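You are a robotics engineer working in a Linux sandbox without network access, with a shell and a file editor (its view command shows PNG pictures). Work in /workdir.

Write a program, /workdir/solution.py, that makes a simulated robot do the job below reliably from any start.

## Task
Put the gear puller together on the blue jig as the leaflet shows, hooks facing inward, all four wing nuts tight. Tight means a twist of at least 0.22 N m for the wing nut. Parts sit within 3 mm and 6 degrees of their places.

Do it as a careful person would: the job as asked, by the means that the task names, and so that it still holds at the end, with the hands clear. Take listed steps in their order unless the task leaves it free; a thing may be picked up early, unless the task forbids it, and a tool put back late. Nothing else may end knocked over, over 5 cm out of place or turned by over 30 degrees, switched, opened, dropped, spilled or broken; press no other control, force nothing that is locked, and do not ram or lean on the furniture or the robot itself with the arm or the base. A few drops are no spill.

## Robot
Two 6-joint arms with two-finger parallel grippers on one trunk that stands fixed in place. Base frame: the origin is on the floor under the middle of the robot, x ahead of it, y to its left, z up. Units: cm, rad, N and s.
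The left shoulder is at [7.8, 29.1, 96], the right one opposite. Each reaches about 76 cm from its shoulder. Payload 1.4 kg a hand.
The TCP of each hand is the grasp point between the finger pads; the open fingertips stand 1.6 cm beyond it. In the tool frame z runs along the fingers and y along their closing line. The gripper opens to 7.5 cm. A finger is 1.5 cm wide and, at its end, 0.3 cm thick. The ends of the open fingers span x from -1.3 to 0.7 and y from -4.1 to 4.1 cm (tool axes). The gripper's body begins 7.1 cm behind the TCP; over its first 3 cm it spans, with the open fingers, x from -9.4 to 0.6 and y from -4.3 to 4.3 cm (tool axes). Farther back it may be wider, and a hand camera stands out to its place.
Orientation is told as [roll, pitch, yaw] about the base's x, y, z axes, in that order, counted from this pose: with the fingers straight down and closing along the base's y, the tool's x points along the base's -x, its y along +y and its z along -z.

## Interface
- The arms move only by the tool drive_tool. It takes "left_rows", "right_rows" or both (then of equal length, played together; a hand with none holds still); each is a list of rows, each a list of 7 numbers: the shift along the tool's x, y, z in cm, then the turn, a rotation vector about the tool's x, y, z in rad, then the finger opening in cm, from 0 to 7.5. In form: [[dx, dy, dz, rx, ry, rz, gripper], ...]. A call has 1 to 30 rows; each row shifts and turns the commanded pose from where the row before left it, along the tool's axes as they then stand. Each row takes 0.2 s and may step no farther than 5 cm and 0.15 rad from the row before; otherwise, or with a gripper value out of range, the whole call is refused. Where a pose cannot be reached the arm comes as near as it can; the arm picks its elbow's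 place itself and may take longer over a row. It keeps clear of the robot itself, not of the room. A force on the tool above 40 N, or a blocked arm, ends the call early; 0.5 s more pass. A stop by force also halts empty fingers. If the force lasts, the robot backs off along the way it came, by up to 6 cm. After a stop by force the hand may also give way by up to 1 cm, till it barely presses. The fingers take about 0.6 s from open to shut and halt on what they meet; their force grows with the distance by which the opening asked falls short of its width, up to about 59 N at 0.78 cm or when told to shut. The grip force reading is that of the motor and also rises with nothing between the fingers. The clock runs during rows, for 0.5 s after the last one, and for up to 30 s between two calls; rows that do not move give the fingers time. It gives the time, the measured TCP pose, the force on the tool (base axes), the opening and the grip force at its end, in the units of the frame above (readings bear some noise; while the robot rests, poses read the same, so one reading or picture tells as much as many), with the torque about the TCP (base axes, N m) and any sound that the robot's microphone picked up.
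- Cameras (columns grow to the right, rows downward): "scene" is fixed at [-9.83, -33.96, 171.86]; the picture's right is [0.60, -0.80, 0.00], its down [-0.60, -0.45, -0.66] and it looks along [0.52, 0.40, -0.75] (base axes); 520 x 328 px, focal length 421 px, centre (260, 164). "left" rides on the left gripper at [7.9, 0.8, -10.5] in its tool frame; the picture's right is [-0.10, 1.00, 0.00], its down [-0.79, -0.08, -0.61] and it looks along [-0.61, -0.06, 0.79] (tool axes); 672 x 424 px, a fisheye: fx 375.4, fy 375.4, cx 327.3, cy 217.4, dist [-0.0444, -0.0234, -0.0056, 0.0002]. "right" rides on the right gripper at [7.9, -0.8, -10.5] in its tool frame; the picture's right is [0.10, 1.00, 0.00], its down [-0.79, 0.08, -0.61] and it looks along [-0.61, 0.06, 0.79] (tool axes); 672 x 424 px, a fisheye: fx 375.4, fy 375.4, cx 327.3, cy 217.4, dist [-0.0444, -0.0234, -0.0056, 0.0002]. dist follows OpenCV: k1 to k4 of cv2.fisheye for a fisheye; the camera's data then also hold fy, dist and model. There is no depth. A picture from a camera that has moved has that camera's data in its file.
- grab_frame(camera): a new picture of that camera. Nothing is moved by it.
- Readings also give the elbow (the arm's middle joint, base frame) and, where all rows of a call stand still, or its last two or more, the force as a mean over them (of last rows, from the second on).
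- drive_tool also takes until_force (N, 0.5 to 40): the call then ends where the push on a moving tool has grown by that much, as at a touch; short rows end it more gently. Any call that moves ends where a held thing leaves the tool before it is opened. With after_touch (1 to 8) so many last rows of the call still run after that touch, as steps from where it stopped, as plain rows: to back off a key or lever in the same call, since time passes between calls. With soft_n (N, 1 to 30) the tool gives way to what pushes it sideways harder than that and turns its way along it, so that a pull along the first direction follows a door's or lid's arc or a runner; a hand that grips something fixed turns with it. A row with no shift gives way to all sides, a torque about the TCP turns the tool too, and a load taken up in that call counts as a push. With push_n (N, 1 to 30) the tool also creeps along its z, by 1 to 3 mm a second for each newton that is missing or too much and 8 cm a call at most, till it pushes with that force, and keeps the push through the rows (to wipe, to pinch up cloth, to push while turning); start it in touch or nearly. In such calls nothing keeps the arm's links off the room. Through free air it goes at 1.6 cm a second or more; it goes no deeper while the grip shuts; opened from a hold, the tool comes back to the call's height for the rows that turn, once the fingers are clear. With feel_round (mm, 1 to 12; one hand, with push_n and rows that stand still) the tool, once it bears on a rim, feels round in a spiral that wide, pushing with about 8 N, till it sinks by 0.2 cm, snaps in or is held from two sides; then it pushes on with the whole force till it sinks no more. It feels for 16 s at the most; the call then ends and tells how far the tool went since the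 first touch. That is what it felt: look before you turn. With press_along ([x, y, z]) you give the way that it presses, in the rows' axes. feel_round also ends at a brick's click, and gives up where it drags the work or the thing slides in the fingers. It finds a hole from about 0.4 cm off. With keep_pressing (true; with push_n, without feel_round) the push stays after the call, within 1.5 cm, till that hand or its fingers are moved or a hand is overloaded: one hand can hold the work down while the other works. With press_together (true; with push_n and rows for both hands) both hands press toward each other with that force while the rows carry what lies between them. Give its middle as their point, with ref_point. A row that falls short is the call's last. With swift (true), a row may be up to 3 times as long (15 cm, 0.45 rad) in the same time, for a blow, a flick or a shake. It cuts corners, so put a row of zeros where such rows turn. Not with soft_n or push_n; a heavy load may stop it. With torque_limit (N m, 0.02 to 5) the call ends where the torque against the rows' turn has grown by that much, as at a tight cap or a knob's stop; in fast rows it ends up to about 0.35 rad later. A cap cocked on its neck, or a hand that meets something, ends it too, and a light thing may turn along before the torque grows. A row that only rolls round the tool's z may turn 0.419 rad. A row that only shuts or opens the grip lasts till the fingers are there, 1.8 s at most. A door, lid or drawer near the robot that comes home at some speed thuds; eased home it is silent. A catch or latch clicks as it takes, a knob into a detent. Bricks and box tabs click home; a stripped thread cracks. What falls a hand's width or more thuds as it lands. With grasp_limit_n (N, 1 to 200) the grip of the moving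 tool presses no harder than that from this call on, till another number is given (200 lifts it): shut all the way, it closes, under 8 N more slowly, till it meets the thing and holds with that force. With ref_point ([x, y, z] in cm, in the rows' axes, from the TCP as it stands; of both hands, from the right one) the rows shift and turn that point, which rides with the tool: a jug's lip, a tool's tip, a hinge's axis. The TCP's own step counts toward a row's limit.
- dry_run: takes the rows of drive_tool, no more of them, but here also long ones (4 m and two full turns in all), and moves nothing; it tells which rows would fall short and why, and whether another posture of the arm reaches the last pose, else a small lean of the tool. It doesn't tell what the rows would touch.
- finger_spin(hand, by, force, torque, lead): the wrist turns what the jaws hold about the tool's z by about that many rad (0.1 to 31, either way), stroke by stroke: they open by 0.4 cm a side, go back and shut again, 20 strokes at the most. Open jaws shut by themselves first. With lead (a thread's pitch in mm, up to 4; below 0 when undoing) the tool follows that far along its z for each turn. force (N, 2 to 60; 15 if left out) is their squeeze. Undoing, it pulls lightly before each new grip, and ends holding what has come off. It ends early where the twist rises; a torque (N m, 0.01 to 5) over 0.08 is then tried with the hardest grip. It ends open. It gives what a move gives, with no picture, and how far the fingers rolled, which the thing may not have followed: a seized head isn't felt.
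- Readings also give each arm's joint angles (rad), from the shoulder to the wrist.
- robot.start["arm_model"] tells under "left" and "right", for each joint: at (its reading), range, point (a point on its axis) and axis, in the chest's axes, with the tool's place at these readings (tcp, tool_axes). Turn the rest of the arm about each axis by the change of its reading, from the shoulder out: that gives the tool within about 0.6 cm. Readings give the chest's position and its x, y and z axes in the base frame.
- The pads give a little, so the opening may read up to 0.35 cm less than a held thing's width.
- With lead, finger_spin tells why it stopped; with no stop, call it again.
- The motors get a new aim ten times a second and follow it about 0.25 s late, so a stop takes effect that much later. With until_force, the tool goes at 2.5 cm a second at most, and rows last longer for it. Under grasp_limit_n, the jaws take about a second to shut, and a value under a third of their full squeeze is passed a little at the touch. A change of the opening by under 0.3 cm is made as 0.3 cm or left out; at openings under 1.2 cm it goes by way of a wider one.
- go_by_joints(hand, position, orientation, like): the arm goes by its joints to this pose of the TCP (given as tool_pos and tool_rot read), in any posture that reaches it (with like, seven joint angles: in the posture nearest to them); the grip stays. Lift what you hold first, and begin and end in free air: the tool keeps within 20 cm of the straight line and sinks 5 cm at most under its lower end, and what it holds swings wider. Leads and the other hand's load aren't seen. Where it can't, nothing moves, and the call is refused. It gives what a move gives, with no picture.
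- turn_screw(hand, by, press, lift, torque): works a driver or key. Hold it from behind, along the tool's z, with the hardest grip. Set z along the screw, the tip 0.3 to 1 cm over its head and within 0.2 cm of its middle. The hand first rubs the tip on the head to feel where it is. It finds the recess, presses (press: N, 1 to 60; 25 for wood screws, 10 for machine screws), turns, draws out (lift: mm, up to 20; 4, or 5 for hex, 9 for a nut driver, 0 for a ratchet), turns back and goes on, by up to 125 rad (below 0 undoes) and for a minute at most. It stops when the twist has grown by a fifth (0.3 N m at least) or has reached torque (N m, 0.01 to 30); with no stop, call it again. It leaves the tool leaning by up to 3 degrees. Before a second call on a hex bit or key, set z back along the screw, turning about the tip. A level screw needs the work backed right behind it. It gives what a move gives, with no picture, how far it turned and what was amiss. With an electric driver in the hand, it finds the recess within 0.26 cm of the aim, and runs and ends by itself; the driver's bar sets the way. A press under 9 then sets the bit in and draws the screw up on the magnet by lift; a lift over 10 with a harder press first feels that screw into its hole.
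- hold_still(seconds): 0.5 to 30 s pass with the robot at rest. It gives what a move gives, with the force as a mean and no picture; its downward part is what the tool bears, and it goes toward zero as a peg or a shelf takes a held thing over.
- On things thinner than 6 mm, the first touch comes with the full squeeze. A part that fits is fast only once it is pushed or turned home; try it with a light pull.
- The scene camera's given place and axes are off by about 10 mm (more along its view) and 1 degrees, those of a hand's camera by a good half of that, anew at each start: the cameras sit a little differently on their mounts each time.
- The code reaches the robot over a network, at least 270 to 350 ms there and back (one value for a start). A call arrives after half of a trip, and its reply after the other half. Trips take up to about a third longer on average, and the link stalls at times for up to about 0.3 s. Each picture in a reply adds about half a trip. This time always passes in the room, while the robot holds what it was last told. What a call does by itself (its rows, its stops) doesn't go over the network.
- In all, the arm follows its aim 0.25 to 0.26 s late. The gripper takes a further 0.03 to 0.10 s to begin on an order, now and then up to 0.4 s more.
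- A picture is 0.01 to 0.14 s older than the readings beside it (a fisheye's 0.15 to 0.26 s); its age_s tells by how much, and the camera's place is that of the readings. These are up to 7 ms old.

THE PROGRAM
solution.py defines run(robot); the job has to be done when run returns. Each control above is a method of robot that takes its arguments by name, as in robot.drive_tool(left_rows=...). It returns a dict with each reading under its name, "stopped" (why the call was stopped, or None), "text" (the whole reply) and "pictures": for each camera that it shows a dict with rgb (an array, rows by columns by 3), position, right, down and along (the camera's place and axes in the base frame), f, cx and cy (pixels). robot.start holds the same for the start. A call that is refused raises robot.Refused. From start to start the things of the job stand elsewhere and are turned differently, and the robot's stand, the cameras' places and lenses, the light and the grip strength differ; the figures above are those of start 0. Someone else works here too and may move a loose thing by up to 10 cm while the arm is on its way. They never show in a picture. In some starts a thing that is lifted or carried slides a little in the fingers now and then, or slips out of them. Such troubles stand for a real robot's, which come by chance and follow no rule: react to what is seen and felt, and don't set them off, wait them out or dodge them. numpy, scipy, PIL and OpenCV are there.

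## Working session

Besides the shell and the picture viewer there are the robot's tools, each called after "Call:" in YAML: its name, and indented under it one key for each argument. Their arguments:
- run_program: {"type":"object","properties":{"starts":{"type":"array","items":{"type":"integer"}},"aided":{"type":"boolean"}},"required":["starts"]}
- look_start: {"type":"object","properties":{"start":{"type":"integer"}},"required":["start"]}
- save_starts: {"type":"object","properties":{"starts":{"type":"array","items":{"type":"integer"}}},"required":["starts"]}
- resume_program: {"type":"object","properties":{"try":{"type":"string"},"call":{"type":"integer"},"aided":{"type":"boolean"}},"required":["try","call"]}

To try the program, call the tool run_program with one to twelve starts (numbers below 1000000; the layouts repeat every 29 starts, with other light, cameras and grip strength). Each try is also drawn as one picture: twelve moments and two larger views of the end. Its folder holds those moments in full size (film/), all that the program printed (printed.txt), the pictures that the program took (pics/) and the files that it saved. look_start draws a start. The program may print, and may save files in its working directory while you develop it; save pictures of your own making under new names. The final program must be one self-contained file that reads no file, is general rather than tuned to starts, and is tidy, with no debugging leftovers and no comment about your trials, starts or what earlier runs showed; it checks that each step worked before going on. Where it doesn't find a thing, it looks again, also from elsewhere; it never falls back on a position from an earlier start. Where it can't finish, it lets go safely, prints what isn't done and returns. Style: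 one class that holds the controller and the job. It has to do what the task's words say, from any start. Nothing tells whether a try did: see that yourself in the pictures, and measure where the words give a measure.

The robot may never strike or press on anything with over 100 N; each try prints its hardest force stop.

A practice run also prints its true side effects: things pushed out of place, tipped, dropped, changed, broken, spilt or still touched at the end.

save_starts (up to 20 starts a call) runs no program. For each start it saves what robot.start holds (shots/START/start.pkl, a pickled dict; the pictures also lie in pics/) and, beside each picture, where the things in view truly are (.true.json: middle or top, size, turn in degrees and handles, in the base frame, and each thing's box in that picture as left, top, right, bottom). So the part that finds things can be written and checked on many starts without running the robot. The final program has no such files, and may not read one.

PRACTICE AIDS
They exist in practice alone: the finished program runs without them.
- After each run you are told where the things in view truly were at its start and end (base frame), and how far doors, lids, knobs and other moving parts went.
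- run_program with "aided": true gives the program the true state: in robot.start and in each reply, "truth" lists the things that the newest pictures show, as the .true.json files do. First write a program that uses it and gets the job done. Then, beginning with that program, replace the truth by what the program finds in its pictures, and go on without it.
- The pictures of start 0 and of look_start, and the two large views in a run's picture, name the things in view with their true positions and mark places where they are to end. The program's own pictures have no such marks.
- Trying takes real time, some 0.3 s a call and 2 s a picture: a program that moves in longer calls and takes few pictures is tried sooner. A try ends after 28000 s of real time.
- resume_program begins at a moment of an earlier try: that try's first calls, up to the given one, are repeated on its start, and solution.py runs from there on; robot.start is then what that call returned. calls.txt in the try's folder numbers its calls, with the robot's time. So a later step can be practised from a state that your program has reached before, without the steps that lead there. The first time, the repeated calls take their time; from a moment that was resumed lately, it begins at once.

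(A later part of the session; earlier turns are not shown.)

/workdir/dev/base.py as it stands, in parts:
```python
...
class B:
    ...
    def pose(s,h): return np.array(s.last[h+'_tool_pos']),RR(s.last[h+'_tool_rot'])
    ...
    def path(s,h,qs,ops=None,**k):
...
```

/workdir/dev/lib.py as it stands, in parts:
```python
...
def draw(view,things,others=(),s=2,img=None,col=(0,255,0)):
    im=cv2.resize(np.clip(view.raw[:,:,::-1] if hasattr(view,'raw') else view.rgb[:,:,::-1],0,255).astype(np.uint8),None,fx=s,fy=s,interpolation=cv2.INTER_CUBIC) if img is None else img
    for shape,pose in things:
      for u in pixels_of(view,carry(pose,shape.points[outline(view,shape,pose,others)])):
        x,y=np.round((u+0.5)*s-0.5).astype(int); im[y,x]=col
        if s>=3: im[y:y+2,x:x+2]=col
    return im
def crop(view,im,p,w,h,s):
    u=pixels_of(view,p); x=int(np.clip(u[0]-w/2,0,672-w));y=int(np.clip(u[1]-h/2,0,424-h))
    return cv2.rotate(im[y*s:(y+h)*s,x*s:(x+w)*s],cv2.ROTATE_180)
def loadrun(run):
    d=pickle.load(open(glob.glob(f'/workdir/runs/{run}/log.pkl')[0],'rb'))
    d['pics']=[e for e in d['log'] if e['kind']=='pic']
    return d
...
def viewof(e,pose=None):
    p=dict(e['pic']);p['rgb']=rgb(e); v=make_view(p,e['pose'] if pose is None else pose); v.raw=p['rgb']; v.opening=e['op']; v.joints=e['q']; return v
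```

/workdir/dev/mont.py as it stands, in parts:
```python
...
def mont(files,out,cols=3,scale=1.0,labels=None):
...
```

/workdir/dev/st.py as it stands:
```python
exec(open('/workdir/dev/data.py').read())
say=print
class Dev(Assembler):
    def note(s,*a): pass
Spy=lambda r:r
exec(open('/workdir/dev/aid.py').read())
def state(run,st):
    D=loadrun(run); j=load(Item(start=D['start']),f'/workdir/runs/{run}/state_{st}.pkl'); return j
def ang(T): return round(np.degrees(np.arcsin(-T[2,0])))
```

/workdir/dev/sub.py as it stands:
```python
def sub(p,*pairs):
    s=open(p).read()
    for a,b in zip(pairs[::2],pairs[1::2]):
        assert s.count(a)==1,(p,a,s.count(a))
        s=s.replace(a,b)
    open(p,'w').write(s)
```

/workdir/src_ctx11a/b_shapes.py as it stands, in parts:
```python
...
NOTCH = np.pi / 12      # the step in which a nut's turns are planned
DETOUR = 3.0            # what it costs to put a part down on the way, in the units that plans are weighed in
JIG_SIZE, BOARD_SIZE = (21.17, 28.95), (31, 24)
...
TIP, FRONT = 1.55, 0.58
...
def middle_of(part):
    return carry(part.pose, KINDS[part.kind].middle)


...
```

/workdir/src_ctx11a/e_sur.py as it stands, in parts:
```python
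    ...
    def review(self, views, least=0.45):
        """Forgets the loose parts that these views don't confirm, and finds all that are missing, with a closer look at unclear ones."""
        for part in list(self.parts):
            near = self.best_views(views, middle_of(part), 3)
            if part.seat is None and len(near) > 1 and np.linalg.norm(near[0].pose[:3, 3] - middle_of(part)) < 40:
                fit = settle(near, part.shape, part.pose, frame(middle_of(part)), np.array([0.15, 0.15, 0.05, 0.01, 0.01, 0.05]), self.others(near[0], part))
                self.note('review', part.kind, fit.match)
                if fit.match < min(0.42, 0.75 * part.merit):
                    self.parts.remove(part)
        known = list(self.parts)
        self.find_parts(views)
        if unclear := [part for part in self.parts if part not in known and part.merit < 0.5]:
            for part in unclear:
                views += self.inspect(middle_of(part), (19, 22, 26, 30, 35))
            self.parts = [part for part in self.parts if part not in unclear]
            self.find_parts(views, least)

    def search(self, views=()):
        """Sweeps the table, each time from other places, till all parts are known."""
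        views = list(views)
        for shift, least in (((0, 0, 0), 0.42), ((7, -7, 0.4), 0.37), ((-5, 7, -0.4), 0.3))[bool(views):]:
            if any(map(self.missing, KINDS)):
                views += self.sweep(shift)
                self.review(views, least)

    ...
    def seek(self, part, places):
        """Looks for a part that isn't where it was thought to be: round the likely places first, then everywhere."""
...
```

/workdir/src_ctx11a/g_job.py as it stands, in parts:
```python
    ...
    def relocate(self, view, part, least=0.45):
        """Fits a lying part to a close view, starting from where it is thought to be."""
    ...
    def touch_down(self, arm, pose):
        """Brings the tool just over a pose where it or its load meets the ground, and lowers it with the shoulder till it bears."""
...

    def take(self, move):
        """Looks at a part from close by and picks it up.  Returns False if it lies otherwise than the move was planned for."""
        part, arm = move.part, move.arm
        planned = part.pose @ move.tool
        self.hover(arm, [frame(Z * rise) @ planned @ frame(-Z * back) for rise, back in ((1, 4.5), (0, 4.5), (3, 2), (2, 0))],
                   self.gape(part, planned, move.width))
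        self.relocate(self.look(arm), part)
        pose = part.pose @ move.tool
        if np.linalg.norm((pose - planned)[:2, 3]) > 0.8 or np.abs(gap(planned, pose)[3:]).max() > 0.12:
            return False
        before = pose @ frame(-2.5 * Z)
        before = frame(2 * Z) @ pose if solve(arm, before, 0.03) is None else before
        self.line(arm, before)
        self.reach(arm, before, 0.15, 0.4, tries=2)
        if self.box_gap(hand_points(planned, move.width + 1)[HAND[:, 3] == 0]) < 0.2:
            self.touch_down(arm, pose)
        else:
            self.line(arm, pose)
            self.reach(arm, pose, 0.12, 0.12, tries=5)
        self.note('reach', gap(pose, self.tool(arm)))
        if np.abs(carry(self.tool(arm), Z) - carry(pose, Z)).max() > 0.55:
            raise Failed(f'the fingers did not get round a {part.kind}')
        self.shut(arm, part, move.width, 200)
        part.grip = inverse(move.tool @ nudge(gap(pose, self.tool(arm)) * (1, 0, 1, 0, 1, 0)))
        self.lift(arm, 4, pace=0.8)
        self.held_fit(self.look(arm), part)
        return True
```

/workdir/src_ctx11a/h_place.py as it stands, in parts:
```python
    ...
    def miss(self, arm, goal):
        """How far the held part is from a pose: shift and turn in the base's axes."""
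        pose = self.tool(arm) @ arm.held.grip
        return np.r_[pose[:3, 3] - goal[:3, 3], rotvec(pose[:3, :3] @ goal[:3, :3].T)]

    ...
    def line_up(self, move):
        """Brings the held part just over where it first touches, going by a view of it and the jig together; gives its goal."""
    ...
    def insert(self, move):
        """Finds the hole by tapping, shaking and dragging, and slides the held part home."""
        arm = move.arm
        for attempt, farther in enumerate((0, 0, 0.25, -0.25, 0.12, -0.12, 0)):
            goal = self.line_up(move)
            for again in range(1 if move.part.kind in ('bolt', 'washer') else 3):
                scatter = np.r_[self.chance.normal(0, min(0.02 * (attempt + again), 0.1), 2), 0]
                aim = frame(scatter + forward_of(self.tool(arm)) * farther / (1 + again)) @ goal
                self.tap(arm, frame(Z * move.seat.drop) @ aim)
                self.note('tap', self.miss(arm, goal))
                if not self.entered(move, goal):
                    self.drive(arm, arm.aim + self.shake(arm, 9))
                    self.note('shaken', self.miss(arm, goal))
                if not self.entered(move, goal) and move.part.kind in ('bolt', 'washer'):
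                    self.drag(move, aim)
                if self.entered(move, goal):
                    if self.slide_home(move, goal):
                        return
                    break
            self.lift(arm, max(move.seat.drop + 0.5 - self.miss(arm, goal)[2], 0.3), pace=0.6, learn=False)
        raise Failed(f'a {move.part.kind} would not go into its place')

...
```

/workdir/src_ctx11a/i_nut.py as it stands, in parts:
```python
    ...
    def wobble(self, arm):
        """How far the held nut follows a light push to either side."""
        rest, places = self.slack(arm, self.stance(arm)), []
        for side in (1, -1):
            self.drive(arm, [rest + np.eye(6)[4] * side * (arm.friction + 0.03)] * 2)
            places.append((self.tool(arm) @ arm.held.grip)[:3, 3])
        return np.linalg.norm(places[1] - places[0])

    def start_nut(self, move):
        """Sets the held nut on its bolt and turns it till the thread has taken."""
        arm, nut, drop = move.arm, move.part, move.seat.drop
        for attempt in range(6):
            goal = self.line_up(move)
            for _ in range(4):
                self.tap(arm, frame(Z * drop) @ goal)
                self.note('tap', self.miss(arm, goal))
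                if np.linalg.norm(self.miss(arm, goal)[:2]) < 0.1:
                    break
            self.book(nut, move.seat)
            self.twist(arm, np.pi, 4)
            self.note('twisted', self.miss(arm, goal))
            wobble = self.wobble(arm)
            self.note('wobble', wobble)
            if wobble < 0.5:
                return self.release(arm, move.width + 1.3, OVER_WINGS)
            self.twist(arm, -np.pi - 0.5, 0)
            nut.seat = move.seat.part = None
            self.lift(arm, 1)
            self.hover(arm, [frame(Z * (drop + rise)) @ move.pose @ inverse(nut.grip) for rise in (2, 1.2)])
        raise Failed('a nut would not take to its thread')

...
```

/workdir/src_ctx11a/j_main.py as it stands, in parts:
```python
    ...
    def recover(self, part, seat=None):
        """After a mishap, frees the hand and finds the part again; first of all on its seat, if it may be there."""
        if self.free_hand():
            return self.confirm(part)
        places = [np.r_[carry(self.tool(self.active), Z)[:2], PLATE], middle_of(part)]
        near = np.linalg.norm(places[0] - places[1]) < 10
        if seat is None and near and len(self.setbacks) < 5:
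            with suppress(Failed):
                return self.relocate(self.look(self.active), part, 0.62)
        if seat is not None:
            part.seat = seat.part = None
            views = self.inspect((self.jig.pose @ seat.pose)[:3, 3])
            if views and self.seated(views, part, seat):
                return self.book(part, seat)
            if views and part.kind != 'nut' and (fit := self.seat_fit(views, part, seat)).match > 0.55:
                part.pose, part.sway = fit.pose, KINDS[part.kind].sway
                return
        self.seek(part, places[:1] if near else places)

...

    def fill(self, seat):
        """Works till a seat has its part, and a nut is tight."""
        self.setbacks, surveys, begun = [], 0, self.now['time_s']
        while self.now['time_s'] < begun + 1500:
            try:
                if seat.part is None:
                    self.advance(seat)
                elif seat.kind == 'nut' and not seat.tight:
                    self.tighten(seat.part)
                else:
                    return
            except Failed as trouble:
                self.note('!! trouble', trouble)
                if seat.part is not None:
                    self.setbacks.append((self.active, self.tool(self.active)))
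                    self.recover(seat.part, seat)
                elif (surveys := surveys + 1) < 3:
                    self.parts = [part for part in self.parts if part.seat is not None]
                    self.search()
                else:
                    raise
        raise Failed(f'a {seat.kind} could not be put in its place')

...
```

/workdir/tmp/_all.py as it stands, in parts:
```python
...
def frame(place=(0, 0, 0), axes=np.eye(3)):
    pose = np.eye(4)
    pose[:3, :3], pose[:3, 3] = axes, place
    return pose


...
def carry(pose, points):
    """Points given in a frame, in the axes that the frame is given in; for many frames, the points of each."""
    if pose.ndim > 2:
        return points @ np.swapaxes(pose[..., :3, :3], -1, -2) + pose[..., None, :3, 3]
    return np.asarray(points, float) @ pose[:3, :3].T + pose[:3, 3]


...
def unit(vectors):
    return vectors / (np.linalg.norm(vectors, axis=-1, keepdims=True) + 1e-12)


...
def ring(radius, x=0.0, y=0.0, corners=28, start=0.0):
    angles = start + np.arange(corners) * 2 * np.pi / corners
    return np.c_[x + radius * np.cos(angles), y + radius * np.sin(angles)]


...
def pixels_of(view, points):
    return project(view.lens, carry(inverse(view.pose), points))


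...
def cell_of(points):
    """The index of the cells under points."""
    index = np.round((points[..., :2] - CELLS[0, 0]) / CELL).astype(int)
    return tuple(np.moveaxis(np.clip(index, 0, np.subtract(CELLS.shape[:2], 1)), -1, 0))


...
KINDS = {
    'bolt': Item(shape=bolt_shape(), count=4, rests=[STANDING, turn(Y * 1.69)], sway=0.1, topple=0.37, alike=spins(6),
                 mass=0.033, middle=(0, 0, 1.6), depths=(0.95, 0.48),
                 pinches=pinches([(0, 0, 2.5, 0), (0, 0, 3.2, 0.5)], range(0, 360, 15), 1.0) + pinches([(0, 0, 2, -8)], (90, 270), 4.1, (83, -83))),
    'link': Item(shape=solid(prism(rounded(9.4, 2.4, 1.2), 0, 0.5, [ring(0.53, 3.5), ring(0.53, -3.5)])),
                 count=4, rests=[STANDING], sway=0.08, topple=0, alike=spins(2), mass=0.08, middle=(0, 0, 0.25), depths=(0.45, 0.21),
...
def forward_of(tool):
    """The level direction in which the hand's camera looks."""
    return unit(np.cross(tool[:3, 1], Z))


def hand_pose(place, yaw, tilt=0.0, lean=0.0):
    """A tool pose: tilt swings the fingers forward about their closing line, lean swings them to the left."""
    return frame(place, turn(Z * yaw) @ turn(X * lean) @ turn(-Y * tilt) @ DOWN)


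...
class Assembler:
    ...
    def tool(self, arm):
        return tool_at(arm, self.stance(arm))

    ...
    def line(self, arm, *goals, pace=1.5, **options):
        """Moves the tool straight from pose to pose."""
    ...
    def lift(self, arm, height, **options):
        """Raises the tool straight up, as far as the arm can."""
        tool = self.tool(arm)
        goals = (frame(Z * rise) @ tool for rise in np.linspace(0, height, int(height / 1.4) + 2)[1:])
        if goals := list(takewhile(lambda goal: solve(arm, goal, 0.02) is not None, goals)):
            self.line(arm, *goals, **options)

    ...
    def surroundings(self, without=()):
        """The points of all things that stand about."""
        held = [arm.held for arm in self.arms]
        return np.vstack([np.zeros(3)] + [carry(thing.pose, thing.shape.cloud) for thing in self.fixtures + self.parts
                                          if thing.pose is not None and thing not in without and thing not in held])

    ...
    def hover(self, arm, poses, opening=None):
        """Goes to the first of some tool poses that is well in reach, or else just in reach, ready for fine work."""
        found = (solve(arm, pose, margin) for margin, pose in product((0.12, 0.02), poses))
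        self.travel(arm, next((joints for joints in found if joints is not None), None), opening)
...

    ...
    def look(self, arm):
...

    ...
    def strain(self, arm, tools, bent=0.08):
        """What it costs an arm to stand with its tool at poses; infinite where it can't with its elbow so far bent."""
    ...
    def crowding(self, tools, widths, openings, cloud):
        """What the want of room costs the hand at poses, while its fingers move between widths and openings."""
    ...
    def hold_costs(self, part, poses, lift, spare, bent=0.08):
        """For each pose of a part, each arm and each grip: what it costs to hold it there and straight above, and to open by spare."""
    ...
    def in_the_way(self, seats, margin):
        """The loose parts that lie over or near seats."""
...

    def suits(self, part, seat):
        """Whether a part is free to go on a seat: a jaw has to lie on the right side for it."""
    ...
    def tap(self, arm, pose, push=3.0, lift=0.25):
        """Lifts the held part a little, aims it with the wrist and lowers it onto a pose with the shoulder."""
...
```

View /workdir/tmp/a.png

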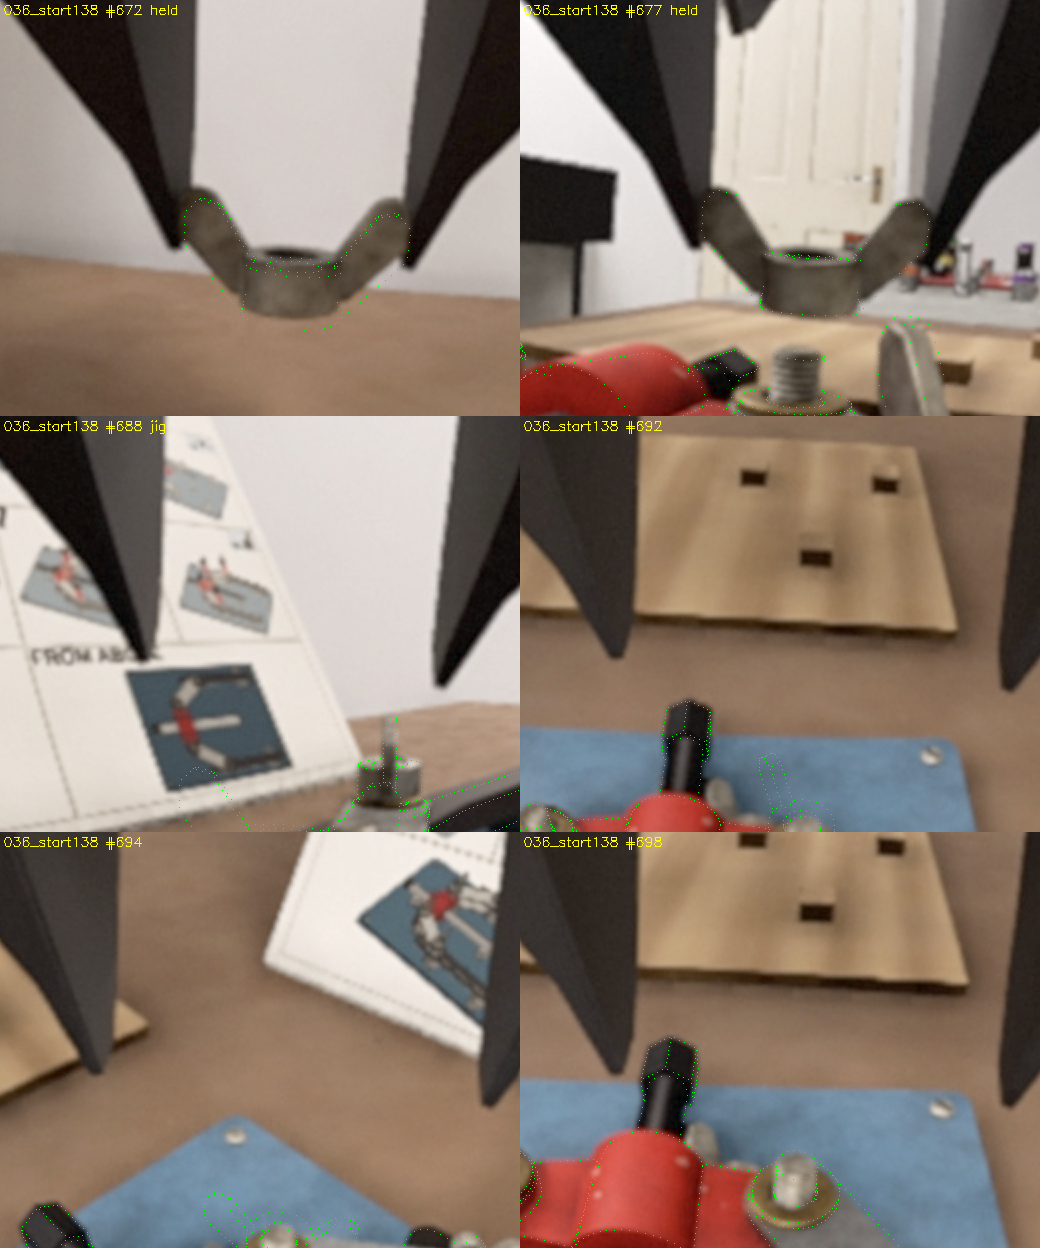

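```bash
cd /workdir; python3 - <<'EOF'
import re,glob
rows=[]
for f in sorted(glob.glob('runs/03[456]_*/log.txt')):
    L=open(f).read().split('\n'); mv=None
    for i,l in enumerate(L):
        if '=== move' in l: mv=l.split()
        if re.match(r'\d+ wobble',l):
            tw=re.findall(r'-?\d+\.\d+',L[i-1]); tap=re.findall(r'-?\d+\.\d+',L[i-2])
            nxt=' '.join(L[i+1:i+5]); bad='not on its bolt' in nxt
            rows.append((float(l.split()[2]),f.split('/')[1],l.split()[0],mv[-3],mv[-2],tap[:3],tw,bad))
import numpy as np
print(len(rows))
for r in sorted(rows,key=lambda r:-np.hypot(float(r[6][0]),float(r[6][1])))[:14]: print(r)
print()
for r in sorted(rows,key=lambda r:-r[0])[:10]: print(r)
print()
for r in rows:
    if r[7] or float(r[3])>=40 or float(r[4])>4: print(r)
print('rise',np.percentile([float(r[6][2]) for r in rows],[0,2,5,50,95,100]))
EOF
```

```text
128
(0.43, '036_start138', '684', '45.00', '4.28', ['-0.6', '-0.7', '10.6'], ['4.9', '12.0', '0.1', '3.0', '6.4', '-148.9'], True)
(0.05, '034_start82', '669', '35.00', '1.88', ['1.7', '0.0', '8.3'], ['-8.0', '0.9', '-4.2', '-1.5', '2.8', '-93.4'], True)
(0.63, '035_start92', '732', '30.00', '1.88', ['-0.4', '-0.8', '8.4'], ['3.2', '4.2', '7.8', '1.0', '1.2', '-116.8'], False)
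(0.58, '034_start68', '1175', '30.00', '4.28', ['0.3', '-0.3', '8.6'], ['4.9', '0.3', '7.8', '1.7', '0.5', '-148.9'], False)
(0.53, '035_start94', '860', '35.00', '1.88', ['-0.3', '3.3', '7.5'], ['3.4', '-2.8', '8.2', '1.6', '-2.7', '-156.5'], False)
(0.03, '034_start77', '847', '40.00', '1.88', ['0.8', '0.5', '8.8'], ['0.1', '-4.3', '7.7', '-1.0', '1.8', '179.6'], False)
(0.11, '034_start68', '575', '35.00', '1.88', ['0.3', '0.2', '8.1'], ['0.2', '3.6', '6.5', '2.4', '0.0', '-109.0'], False)
(0.21, '034_start77', '985', '30.00', '1.88', ['-0.5', '-0.3', '8.5'], ['-0.5', '-3.4', '7.3', '0.4', '0.2', '179.4'], False)
(0.14, '036_start140', '896', '20.00', '1.88', ['0.1', '-0.9', '8.6'], ['-3.2', '0.5', '3.8', '-1.0', '3.3', '-163.6'], False)
(0.24, '035_start90', '618', '30.00', '1.88', ['0.3', '-0.8', '8.2'], ['1.0', '-2.9', '7.8', '-0.8', '-1.1', '-125.0'], False)
(0.07, '035_start100', '620', '30.00', '1.88', ['-0.1', '1.9', '7.1'], ['2.9', '-0.8', '6.2', '-0.8', '-0.6', '-140.7'], False)
(0.1, '035_start94', '1337', '40.00', '1.88', ['0.8', '0.7', '8.4'], ['3.0', '0.1', '7.7', '0.1', '-0.1', '-124.8'], False)
(0.03, '034_start73', '875', '10.00', '1.88', ['-0.1', '0.9', '8.2'], ['1.1', '-2.6', '7.6', '1.5', '-1.0', '-178.9'], False)
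(0.08, '036_start137', '836', '30.00', '1.88', ['0.3', '1.2', '8.3'], ['-1.3', '-2.4', '6.8', '0.1', '-1.4', '-179.5'], False)

(0.63, '035_start92', '732', '30.00', '1.88', ['-0.4', '-0.8', '8.4'], ['3.2', '4.2', '7.8', '1.0', '1.2', '-116.8'], False)
(0.58, '034_start68', '1175', '30.00', '4.28', ['0.3', '-0.3', '8.6'], ['4.9', '0.3', '7.8', '1.7', '0.5', '-148.9'], False)
(0.53, '035_start94', '860', '35.00', '1.88', ['-0.3', '3.3', '7.5'], ['3.4', '-2.8', '8.2', '1.6', '-2.7', '-156.5'], False)
(0.43, '036_start138', '684', '45.00', '4.28', ['-0.6', '-0.7', '10.6'], ['4.9', '12.0', '0.1', '3.0', '6.4', '-148.9'], True)
(0.39, '036_start144', '857', '10.00', '1.88', ['0.5', '1.0', '6.1'], ['-0.3', '0.1', '6.4', '-0.9', '-0.4', '-179.6'], False)
(0.37, '036_start120', '940', '10.00', '1.88', ['0.1', '0.9', '7.9'], ['1.4', '0.5', '7.2', '1.2', '-0.4', '-178.9'], False)
(0.32, '034_start77', '720', '10.00', '1.88', ['1.0', '-1.7', '8.5'], ['0.0', '-0.5', '7.4', '-0.3', '-0.1', '-163.6'], False)
(0.32, '035_start89', '569', '35.00', '1.88', ['0.3', '0.5', '8.0'], ['0.6', '0.5', '6.7', '0.2', '0.4', '-124.8'], False)
(0.31, '036_start139', '726', '15.00', '1.88', ['1.0', '-0.4', '7.6'], ['-1.3', '-1.7', '6.9', '-0.2', '0.2', '-164.2'], False)
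(0.3, '036_start120', '822', '5.00', '1.88', ['0.2', '0.4', '8.2'], ['1.8', '1.3', '7.4', '0.5', '0.1', '-178.8'], False)

(0.18, '034_start67', '645', '40.00', '1.88', ['-1.2', '3.0', '7.1'], ['0.7', '1.6', '6.7', '-0.7', '0.1', '-101.3'], False)
(0.58, '034_start68', '1175', '30.00', '4.28', ['0.3', '-0.3', '8.6'], ['4.9', '0.3', '7.8', '1.7', '0.5', '-148.9'], False)
(0.03, '034_start77', '847', '40.00', '1.88', ['0.8', '0.5', '8.8'], ['0.1', '-4.3', '7.7', '-1.0', '1.8', '179.6'], False)
(0.05, '034_start82', '669', '35.00', '1.88', ['1.7', '0.0', '8.3'], ['-8.0', '0.9', '-4.2', '-1.5', '2.8', '-93.4'], True)
(0.17, '035_start101', '1277', '10.00', '4.28', ['-0.5', '0.8', '8.1'], ['0.9', '-0.6', '7.4', '2.7', '-1.6', '-178.9'], False)
(0.02, '035_start93', '1138', '10.00', '4.28', ['-0.0', '-0.3', '8.3'], ['0.9', '-1.0', '7.6', '0.6', '-1.2', '-179.2'], False)
(0.1, '035_start94', '1337', '40.00', '1.88', ['0.8', '0.7', '8.4'], ['3.0', '0.1', '7.7', '0.1', '-0.1', '-124.8'], False)
(0.12, '035_start95', '705', '44.96', '1.88', ['1.5', '-0.3', '8.7'], ['1.8', '-0.6', '7.3', '-0.1', '1.2', '-93.2'], False)
(0.05, '035_start95', '1297', '45.00', '1.88', ['0.6', '-0.5', '8.8'], ['-1.1', '-0.0', '7.6', '-1.9', '1.3', '-163.6'], False)
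(0.12, '036_start137', '1002', '-20.00', '4.28', ['0.1', '0.9', '8.4'], ['1.1', '2.1', '7.9', '-1.3', '-1.4', '179.8'], False)
(0.43, '036_start138', '684', '45.00', '4.28', ['-0.6', '-0.7', '10.6'], ['4.9', '12.0', '0.1', '3.0', '6.4', '-148.9'], True)
rise [-4.2    3.754  5.635  7.2    8.565 11.   ]
```

```bash
cd /workdir; grep -E '^part nut' runs/036_start139/log.txt; awk '$1>=920 && $1<=1060' runs/036_start139/log.txt | grep -vE 'review|slot| jig |\[\]' | cut -c1-170 | head -50
```

```text
part nut [ 40.4 -29.1  74. ] up 1.00 merit 0.70
part nut [ 20.  -20.7  74. ] up 1.00 merit 0.73
part nut [ 57.7 -18.4  73.9] up 1.00 merit 0.62
part nut [30.  17.3 75.4] up -0.53 merit 0.52
922 nut 0.75 [ -0.2   0.0   0.7 | -0.2  -0.2 111.8] off [  0.8   1.6  -0.6 | -0.3  -0.4   0.7]
922 stroke 10 left 12 1.88 0.80 -0.00
924 swung 0.65 [  1.0   0.9   0.5 | -0.3  -0.0  -0.3]
925 shut 1.88 1.77 32.40
927 twisted True [-0.08, 0.1, 0.64] [  1.3  -2.5  -1.4 |  0.3  -0.8 -176.1]
930 nut 0.76 [ -0.3   0.2   0.7 | -0.1  -0.1 138.2] off [ -1.8  -0.5   0.9 | -1.1   0.6 -157.4]
931 !! trouble no way was found to bring a nut to its place
983 identify [30.4 17.8] ['nut t122 m0.56 r0.72', 'nut t122 m0.56 r0.70']
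983 identify [31.2 13.4] ['nut* t126 m0.38 r0.26', 'nut* t125 m0.45 r0.35']
983 !! trouble no way was found to bring a nut to its place
1035 identify [30.4 17.8] ['nut t0 m0.44 r0.52', 'nut t0 m0.45 r0.54']
1035 identify [31.2 13.4] ['nut t122 m0.32 r0.26', 'nut t122 m0.34 r0.28']
1041 identify [30.4 17.8] ['nut* t36 m0.69 r0.98', 'nut* t35 m0.72 r1.05']
1041 === move nut nut left True 5.01 [30.7, 17.3, 74.5] 10.87 1.88 2170.90
1044 refit nut 0.84 [ -0.5   1.2  -0.0 |  1.4   0.3  -0.2]
1048 reach [  0.8  -0.7  -1.3 | -0.5   0.1   0.0]
1049 shut 1.88 1.77 50.30
1051 held nut 0.74 [ -0.1  -0.0   0.1 | -0.0   0.3   0.1] 1.77
1055 held nut 0.73 [ -0.1   0.0  -0.9 |  0.6   1.2   0.2] 1.80
1056 aimed [  0.5  -0.8  11.7 |  0.1  -0.6  -0.3]
1057 tap [  0.1  -0.6   9.3 |  0.5  -0.4  -0.2]
1058 twisted [  1.4  -0.6   8.2 |  0.9   0.2 -180.0]
1060 wobble 0.14
```

```bash
cd /workdir; awk '$1>=700 && $1<=1200' runs/036_start138/log.txt | grep -E 'identify \[4[3-7]\.[0-9 ]* +[0-3]\.' | cut -c1-150; cat > tmp/n1.py <<'EOF'
exec(open('/workdir/dev/st.py').read())
D=loadrun('036_start138'); ims=[];tags=[]
P=np.array([45.3,2.2,76])
L=[]
for e in D['pics']:
    if 689<e['n']<1160:
        v=viewof(e); u=pixels_of(v,P); d=np.linalg.norm(v.pose[:3,3]-P)
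        if 60<u[0]<610 and 50<u[1]<370: L.append((d,e,v))
L.sort(key=lambda t:t[0]); seen=[]
for d,e,v in L:
    s=unit(v.pose[:3,3]-P)
    if all(s@o<0.97 for o in seen) and len(seen)<6:
        seen.append(s); v.raw=(255*(v.raw/255)**0.7).astype(np.uint8)
        th=[(KINDS[k].shape,p) for k,p,g,st in D['pics'][-1]['parts'] if k=='nut' and not st]
        ims.append(crop(v,draw(v,th,[],3),P,150,130,3)); tags.append(f"#{e['n']} d{d:.0f}")
mont(ims,'/workdir/tmp/a.png',3,1,tags)
for k,p,g,st in D['pics'][-1]['parts']:
    if not st: print(k,p.round(2))
print(D['pics'][-1]['jig'])
EOF
python3 tmp/n1.py
```

```text
702 identify [46.   2.2] ['nut* t108 m0.31 r0.21', 'nut* t104 m0.38 r0.33']
702 identify [44.   0.6] ['nut t0 m0.19 r0.12', 'nut t0 m0.32 r0.29']
708 identify [46.   2.2] ['nut* t102 m0.28 r0.15', 'nut* t103 m0.40 r0.37']
708 identify [44.  1.] ['nut* t104 m0.39 r0.29', 'nut* t99 m0.40 r0.37']
714 identify [46.   2.2] ['nut* t102 m0.28 r0.15', 'nut* t103 m0.40 r0.37']
714 identify [44.  1.] ['nut* t104 m0.39 r0.29', 'nut* t99 m0.40 r0.37']
720 identify [46.   2.2] ['nut* t98 m0.29 r0.18', 'nut* t95 m0.43 r0.46']
720 identify [44.  1.] ['nut* t104 m0.31 r0.21', 'nut* t108 m0.42 r0.34']
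770 identify [46.   2.2] ['nut t122 m0.43 r0.48', 'nut t122 m0.46 r0.55']
776 identify [46.   2.2] ['nut t122 m0.37 r0.36', 'nut t121 m0.44 r0.59']
828 identify [46.   2.2] ['nut t0 m0.39 r0.44', 'nut t0 m0.43 r0.56']
834 identify [44.8  1.8] ['nut t0 m0.35 r0.40', 'nut t0 m0.39 r0.52']
884 identify [44.8  1.8] ['nut* t94 m0.43 r0.40', 'nut* t92 m0.46 r0.52']
890 identify [44.4  2.2] ['nut t0 m0.34 r0.37', 'nut t0 m0.37 r0.46']
942 identify [44.8  1.8] ['nut* t90 m0.43 r0.44', 'nut* t88 m0.49 r0.60']
948 identify [44.4  2.2] ['nut t0 m0.36 r0.39', 'nut t0 m0.39 r0.50']
1029 identify [46.   2.2] ['nut t0 m0.39 r0.43', 'nut t0 m0.43 r0.58']
1043 identify [46.   2.2] ['nut t0 m0.39 r0.43', 'nut t0 m0.43 r0.58']
1091 identify [46.   2.2] ['nut* t98 m0.50 r0.59', 'nut* t89 m0.67 r0.96']
1143 identify [46.   2.2] ['nut t0 m0.40 r0.45', 'nut t0 m0.41 r0.53']
1157 identify [45.2  1.8] ['nut* t87 m0.61 r0.80', 'nut* t87 m0.61 r0.81']
nut [[ -0.01   1.    -0.    32.01]
 [ -1.    -0.01   0.   -59.35]
 [  0.     0.     1.    73.89]
 [  0.     0.     0.     1.  ]]
nut [[  0.77   0.34   0.54  20.33]
 [  0.63  -0.41  -0.66 -44.58]
 [  0.     0.85  -0.53  76.09]
 [  0.     0.     0.     1.  ]]
nut [[-0.67 -0.74 -0.   45.05]
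 [ 0.74 -0.67 -0.    1.8 ]
 [ 0.   -0.    1.   75.57]
 [ 0.    0.    0.    1.  ]]
[[ 0.999  0.036  0.    42.251]
 [-0.036  0.999  0.    -6.273]
 [ 0.     0.     1.    75.   ]
 [ 0.     0.     0.     1.   ]]
```

View /workdir/tmp/a.png

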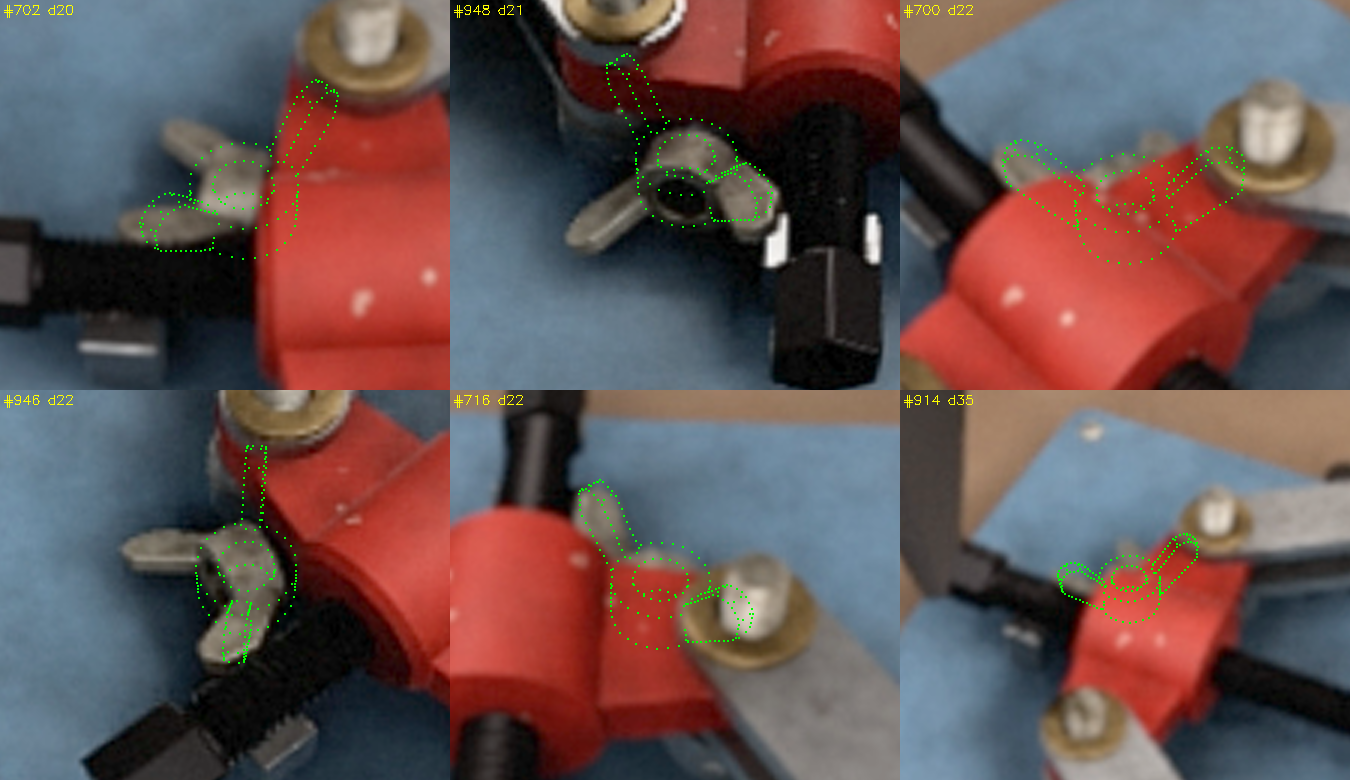

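```bash
cd /workdir; python3 - <<'EOF'
import sys; sys.path.insert(0,'dev')
from sub import sub
sub('src/b_shapes.py',"DETOUR = 3.0 ","FARTHER = (0, 0, 0.25, -0.25, 0.12, -0.12, 0)   # from try to try, the shift of an aim along the camera's sight, where it is least sure\nDETOUR = 3.0 ")
sub('src/h_place.py',"enumerate((0, 0, 0.25, -0.25, 0.12, -0.12, 0))","enumerate(FARTHER)")
sub('src/i_nut.py',
"""        for attempt in range(6):
            goal = self.line_up(move)
            for _ in range(4):
                self.tap(arm, frame(Z * drop) @ goal)
                self.note('tap', self.miss(arm, goal))
                if np.linalg.norm(self.miss(arm, goal)[:2]) < 0.1:
                    break
""",
"""        for farther in FARTHER:
            goal = self.line_up(move)
            aim = frame(Z * drop + forward_of(self.tool(arm)) * farther) @ goal
            for _ in range(4):
                self.tap(arm, aim)
                self.note('tap', self.miss(arm, goal))
                if np.linalg.norm(self.miss(arm, aim)[:2]) < 0.1:
                    break
""",
"""            wobble = self.wobble(arm)
            self.note('wobble', wobble)
            if wobble < 0.5:
""",
"""            miss = self.miss(arm, goal)
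            if np.linalg.norm(miss[:2]) < 0.55 and miss[2] > 0.25 and self.wobble(arm) < 0.5:
""",
"""            self.lift(arm, 1)
            self.hover(arm, [frame(Z * (drop + rise))""","""            self.lift(arm, max(drop + 1 - miss[2], 1))
            self.hover(arm, [frame(Z * (drop + rise))""",
"""        return np.linalg.norm(places[1] - places[0])""","""        self.note('wobble', np.linalg.norm(places[1] - places[0]))
        return np.linalg.norm(places[1] - places[0])""")
sub('src/e_sur.py',"if part not in known and part.merit < 0.5]:","if part not in known and part.merit < (0.5 if abs(part.pose[2, 2]) > 0.9 else 0.62)]:")
sub('src/g_job.py',"""    def take(self, move):""",
'''    def coax(self, part):
        """Drags a part that the fingers can't get round into the open, with their shut tips on top of it."""
        middle, points, cloud = middle_of(part), carry(part.pose, part.shape.cloud), self.surroundings([part])
        top = np.r_[middle[:2], points[np.linalg.norm((points - middle)[:, :2], axis=1) < 1, 2].max()]
        tree, ways = cKDTree(cloud[cloud[:, 2] > points[:, 2].min() + 0.4, :2]), np.c_[ring(1, corners=16), np.zeros(16)]
        room = sum(np.minimum(tree.query((top + ways * run)[:, :2])[0], 3) for run in (1.5, 3, 4.5))
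        room = np.where(self.top[cell_of(top + ways * 8)], room + self.chance.normal(0, 0.3, len(ways)), -np.inf)
        tools = np.array([hand_pose(top, yaw, tilt) @ frame(-Z * TIP) for yaw, tilt in product(np.arange(24) * NOTCH, np.radians(range(-45, 56, 10)))])
        ends, shut = np.array([frame(way * 4) @ tools for way in ways]), np.zeros(len(tools))
        costs = np.array([self.strain(arm, frame(2 * Z) @ tools) + self.strain(arm, tools) + self.strain(arm, ends) for arm in self.arms])
        costs = 0.3 * costs + self.crowding(frame(0.3 * Z) @ tools, shut, shut, cloud) - room[:, None]
        side, way, k = np.unravel_index(costs.argmin(), costs.shape)
        self.note('coax', top.round(1).tolist(), side, ways[way].round(2).tolist(), costs.min(), tools[k, :3, 2].round(2).tolist())
        if np.isfinite(costs.min()):
            arm, drop = self.arms[side], np.clip(top[2] - self.heights[cell_of(top + ways[way] * 4)] - 0.3, -0.5, 1.5)
            self.hover(arm, [frame(Z * rise) @ tools[k] for rise in (4, 2)], 0)
            self.touch_down(arm, tools[k])
            self.line(arm, frame(ways[way] - Z * drop * 0.6) @ tools[k], frame(-Z * drop) @ ends[way, k], pace=0.5, learn=False)
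            self.lift(arm, 4)

    def take(self, move):''')
sub('src/j_main.py',
"""        if seat is None and near and len(self.setbacks) < 5:
            with suppress(Failed):
                return self.relocate(self.look(self.active), part, 0.62)
""",
"""        mishaps = len(self.setbacks) // 2
        with suppress(Failed):
            if seat is None and near and mishaps < 3:
                return self.relocate(self.look(self.active), part, 0.62)
            if seat is None and near and mishaps % 3 == 0 and mishaps > 3:
                self.coax(part)
""",
"""    def fill(self, seat):""",
'''    def unstick(self, seat, count):
        """When no move is found, does by turns: look closely at a part that is stuck, drag it into the open, and find all loose parts anew."""
        parts = [part for part in self.parts if self.suits(part, seat)] + self.in_the_way([seat], 4)
        stuck = [part for part in parts if np.isinf(self.hold_costs(part, [part.pose], 2, 1.2)).all()] or parts
        if count % 3 == 0 or not stuck:
            self.parts = [part for part in self.parts if part.seat is not None]
            return self.search()
        part = stuck[self.chance.integers(len(stuck))]
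        if count % 3 == 2:
            with suppress(Failed):
                self.coax(part)
        self.seek(part, [middle_of(part)])

    def fill(self, seat):''',
"self.setbacks, surveys, begun = [], 0,","self.setbacks, stalls, begun = [], 0,",
"""                elif (surveys := surveys + 1) < 3:
                    self.parts = [part for part in self.parts if part.seat is not None]
                    self.search()
""","""                elif (stalls := stalls + 1) < 12:
                    self.unstick(seat, stalls)
""")
EOF
cat tmp/w1.py; cat tmp/w3.py | head -30
```

```text
exec(open('/workdir/dev/st.py').read())
def views_of(j,D,a,b):
    out=[]
    for e in D['pics']:
        if a<=e['n']<=b:
            arm=next(x for x in j.arms if x.name==e['h']); p=dict(e['pic']); p['rgb']=rgb(e)
            v=j.view_of(arm,p,e['q'],e['op']); v.raw=p['rgb']; v.n=e['n']; out.append(v)
    return out
if __name__=='__main__':
    run,st,a,b=sys.argv[1],sys.argv[2],int(sys.argv[3]),int(sys.argv[4])
    j=state(run,st); D=loadrun(run); V=views_of(j,D,a,b); print([v.n for v in V])
    ims=[]
    for v in V[:3]:
        ver=j.strangeness(v,yellowness); y=cv2.GaussianBlur(yellowness(colours(v)),(0,0),0.6)
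        ims+=[cv2.rotate((255*(v.raw[:,:,::-1]/255)**0.7).astype(np.uint8),cv2.ROTATE_180),cv2.rotate(np.dstack([np.uint8(np.clip(y*350,0,255))]*2+[np.uint8(np.maximum(np.clip(y*350,0,255),255*ver[...,0]*ver[...,1]))]),cv2.ROTATE_180)]
    mont(ims,'/workdir/tmp/a.png',2,1,['']*len(ims))
exec(open('/workdir/tmp/w1.py').read().split("if __name__")[0])
ims=[]
Dev.note=lambda s,*a: print('  ',*a) if a[0] in('identify',) else None
for run,st,a,n,lost in [a.split(':') for a in sys.argv[1:]]:
    n=int(n); j=state(run,st); D=loadrun(run); V=views_of(j,D,int(a),n); seat=j.seats[int(st[1:])]
    e=[e for e in D['pics'] if e['n']<=n][-1]
    loose=[p for p in j.parts if p.kind=='washer' and p.seat is None]
    ws=[p for k,p,g,s in e['parts'] if k=='washer' and not s]
    keep=[p for p in loose if any(np.linalg.norm(p.pose[:3,3]-w[:3,3])<1 for w in ws)]
    j.parts=[p for p in j.parts if p not in loose or p in keep]; known=list(j.parts)
    print(run,[v.n for v in V],'missing',j.missing('washer'),'jig',j.jig.pose[:3,3].round(1)); t=time.time()
    j.find_parts(V); print('  %.1fs'%(time.time()-t))
    for p in j.parts:
        if p not in known:
            print('  FOUND',p.kind,p.pose[:3,3].round(2),'tilt',np.degrees(np.arccos(p.pose[2,2])).round(),round(p.merit,2),p.sway)
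            nv=j.best_views(V,p.pose[:3,3],3)
            for v in (nv*3)[:3]: ims.append(crop(v,draw(v,[(p.shape,p.pose)],j.others(v,p),3),p.pose[:3,3],100,70,3))
mont(ims,'/workdir/tmp/a.png',3,1,['']*len(ims))
```

```bash
cd /workdir; ls; wc -l src/*; cat dev/build.sh; cat dev/full.py; ls runs | tail -15
```

```text
__pycache__
dev
pics
runs
shots
solution.py
src
src_ctx10_start
src_ctx10a
src_ctx11a
src_ctx3
src_ctx5
src_ctx6
src_ctx7a
src_ctx8a
src_ctx9a
start0
tmp
   427 src/a_geom.py
   218 src/b_shapes.py
   128 src/c_arm.py
   250 src/d_ctl.py
   115 src/e_cal.py
   206 src/e_see.py
    76 src/e_sur.py
   166 src/f_plan.py
   110 src/g_job.py
   242 src/h_place.py
   140 src/i_nut.py
   106 src/j_main.py
     4 src/z_run.py
  2188 total
#!/bin/bash
# usage: build.sh [experiment.py]
cd /workdir
if [ -n "$1" ]; then cat src/[a-y]_*.py dev/hooks.py dev/aid.py $1 > solution.py; else cat src/*.py > solution.py; fi
python3 -m py_compile solution.py && wc -l solution.py
LIMIT=85
class Full(Dev):
    def fill(s,seat):
        k=s.seats.index(seat); dump(s,f's{k}'); s.save(); say('######## seat',k,seat.kind,'t',s.now['time_s'],'cpu',round(time.process_time()),'real',round((time.time()-T_START)/60,1))
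        super().fill(seat)
    def get_ready(s):
        super().get_ready()
        for p in s.parts: say('part',p.kind,p.pose[:3,3].round(1),'up',fmt(float(p.pose[2,2])),'merit',fmt(p.merit))
def run(robot):
    j=Full(robot)
    try: j.work(); say('END',j.now['time_s'],'cpu',time.process_time(),'real',round((time.time()-T_START)/60,1))
    except Exception: say(traceback.format_exc()); print('crashed')
    finally: j.save()
035_start95
035_start98
035_start99
036_start117
036_start120
036_start133
036_start136
036_start137
036_start138
036_start139
036_start140
036_start141
036_start142
036_start143
036_start144
```

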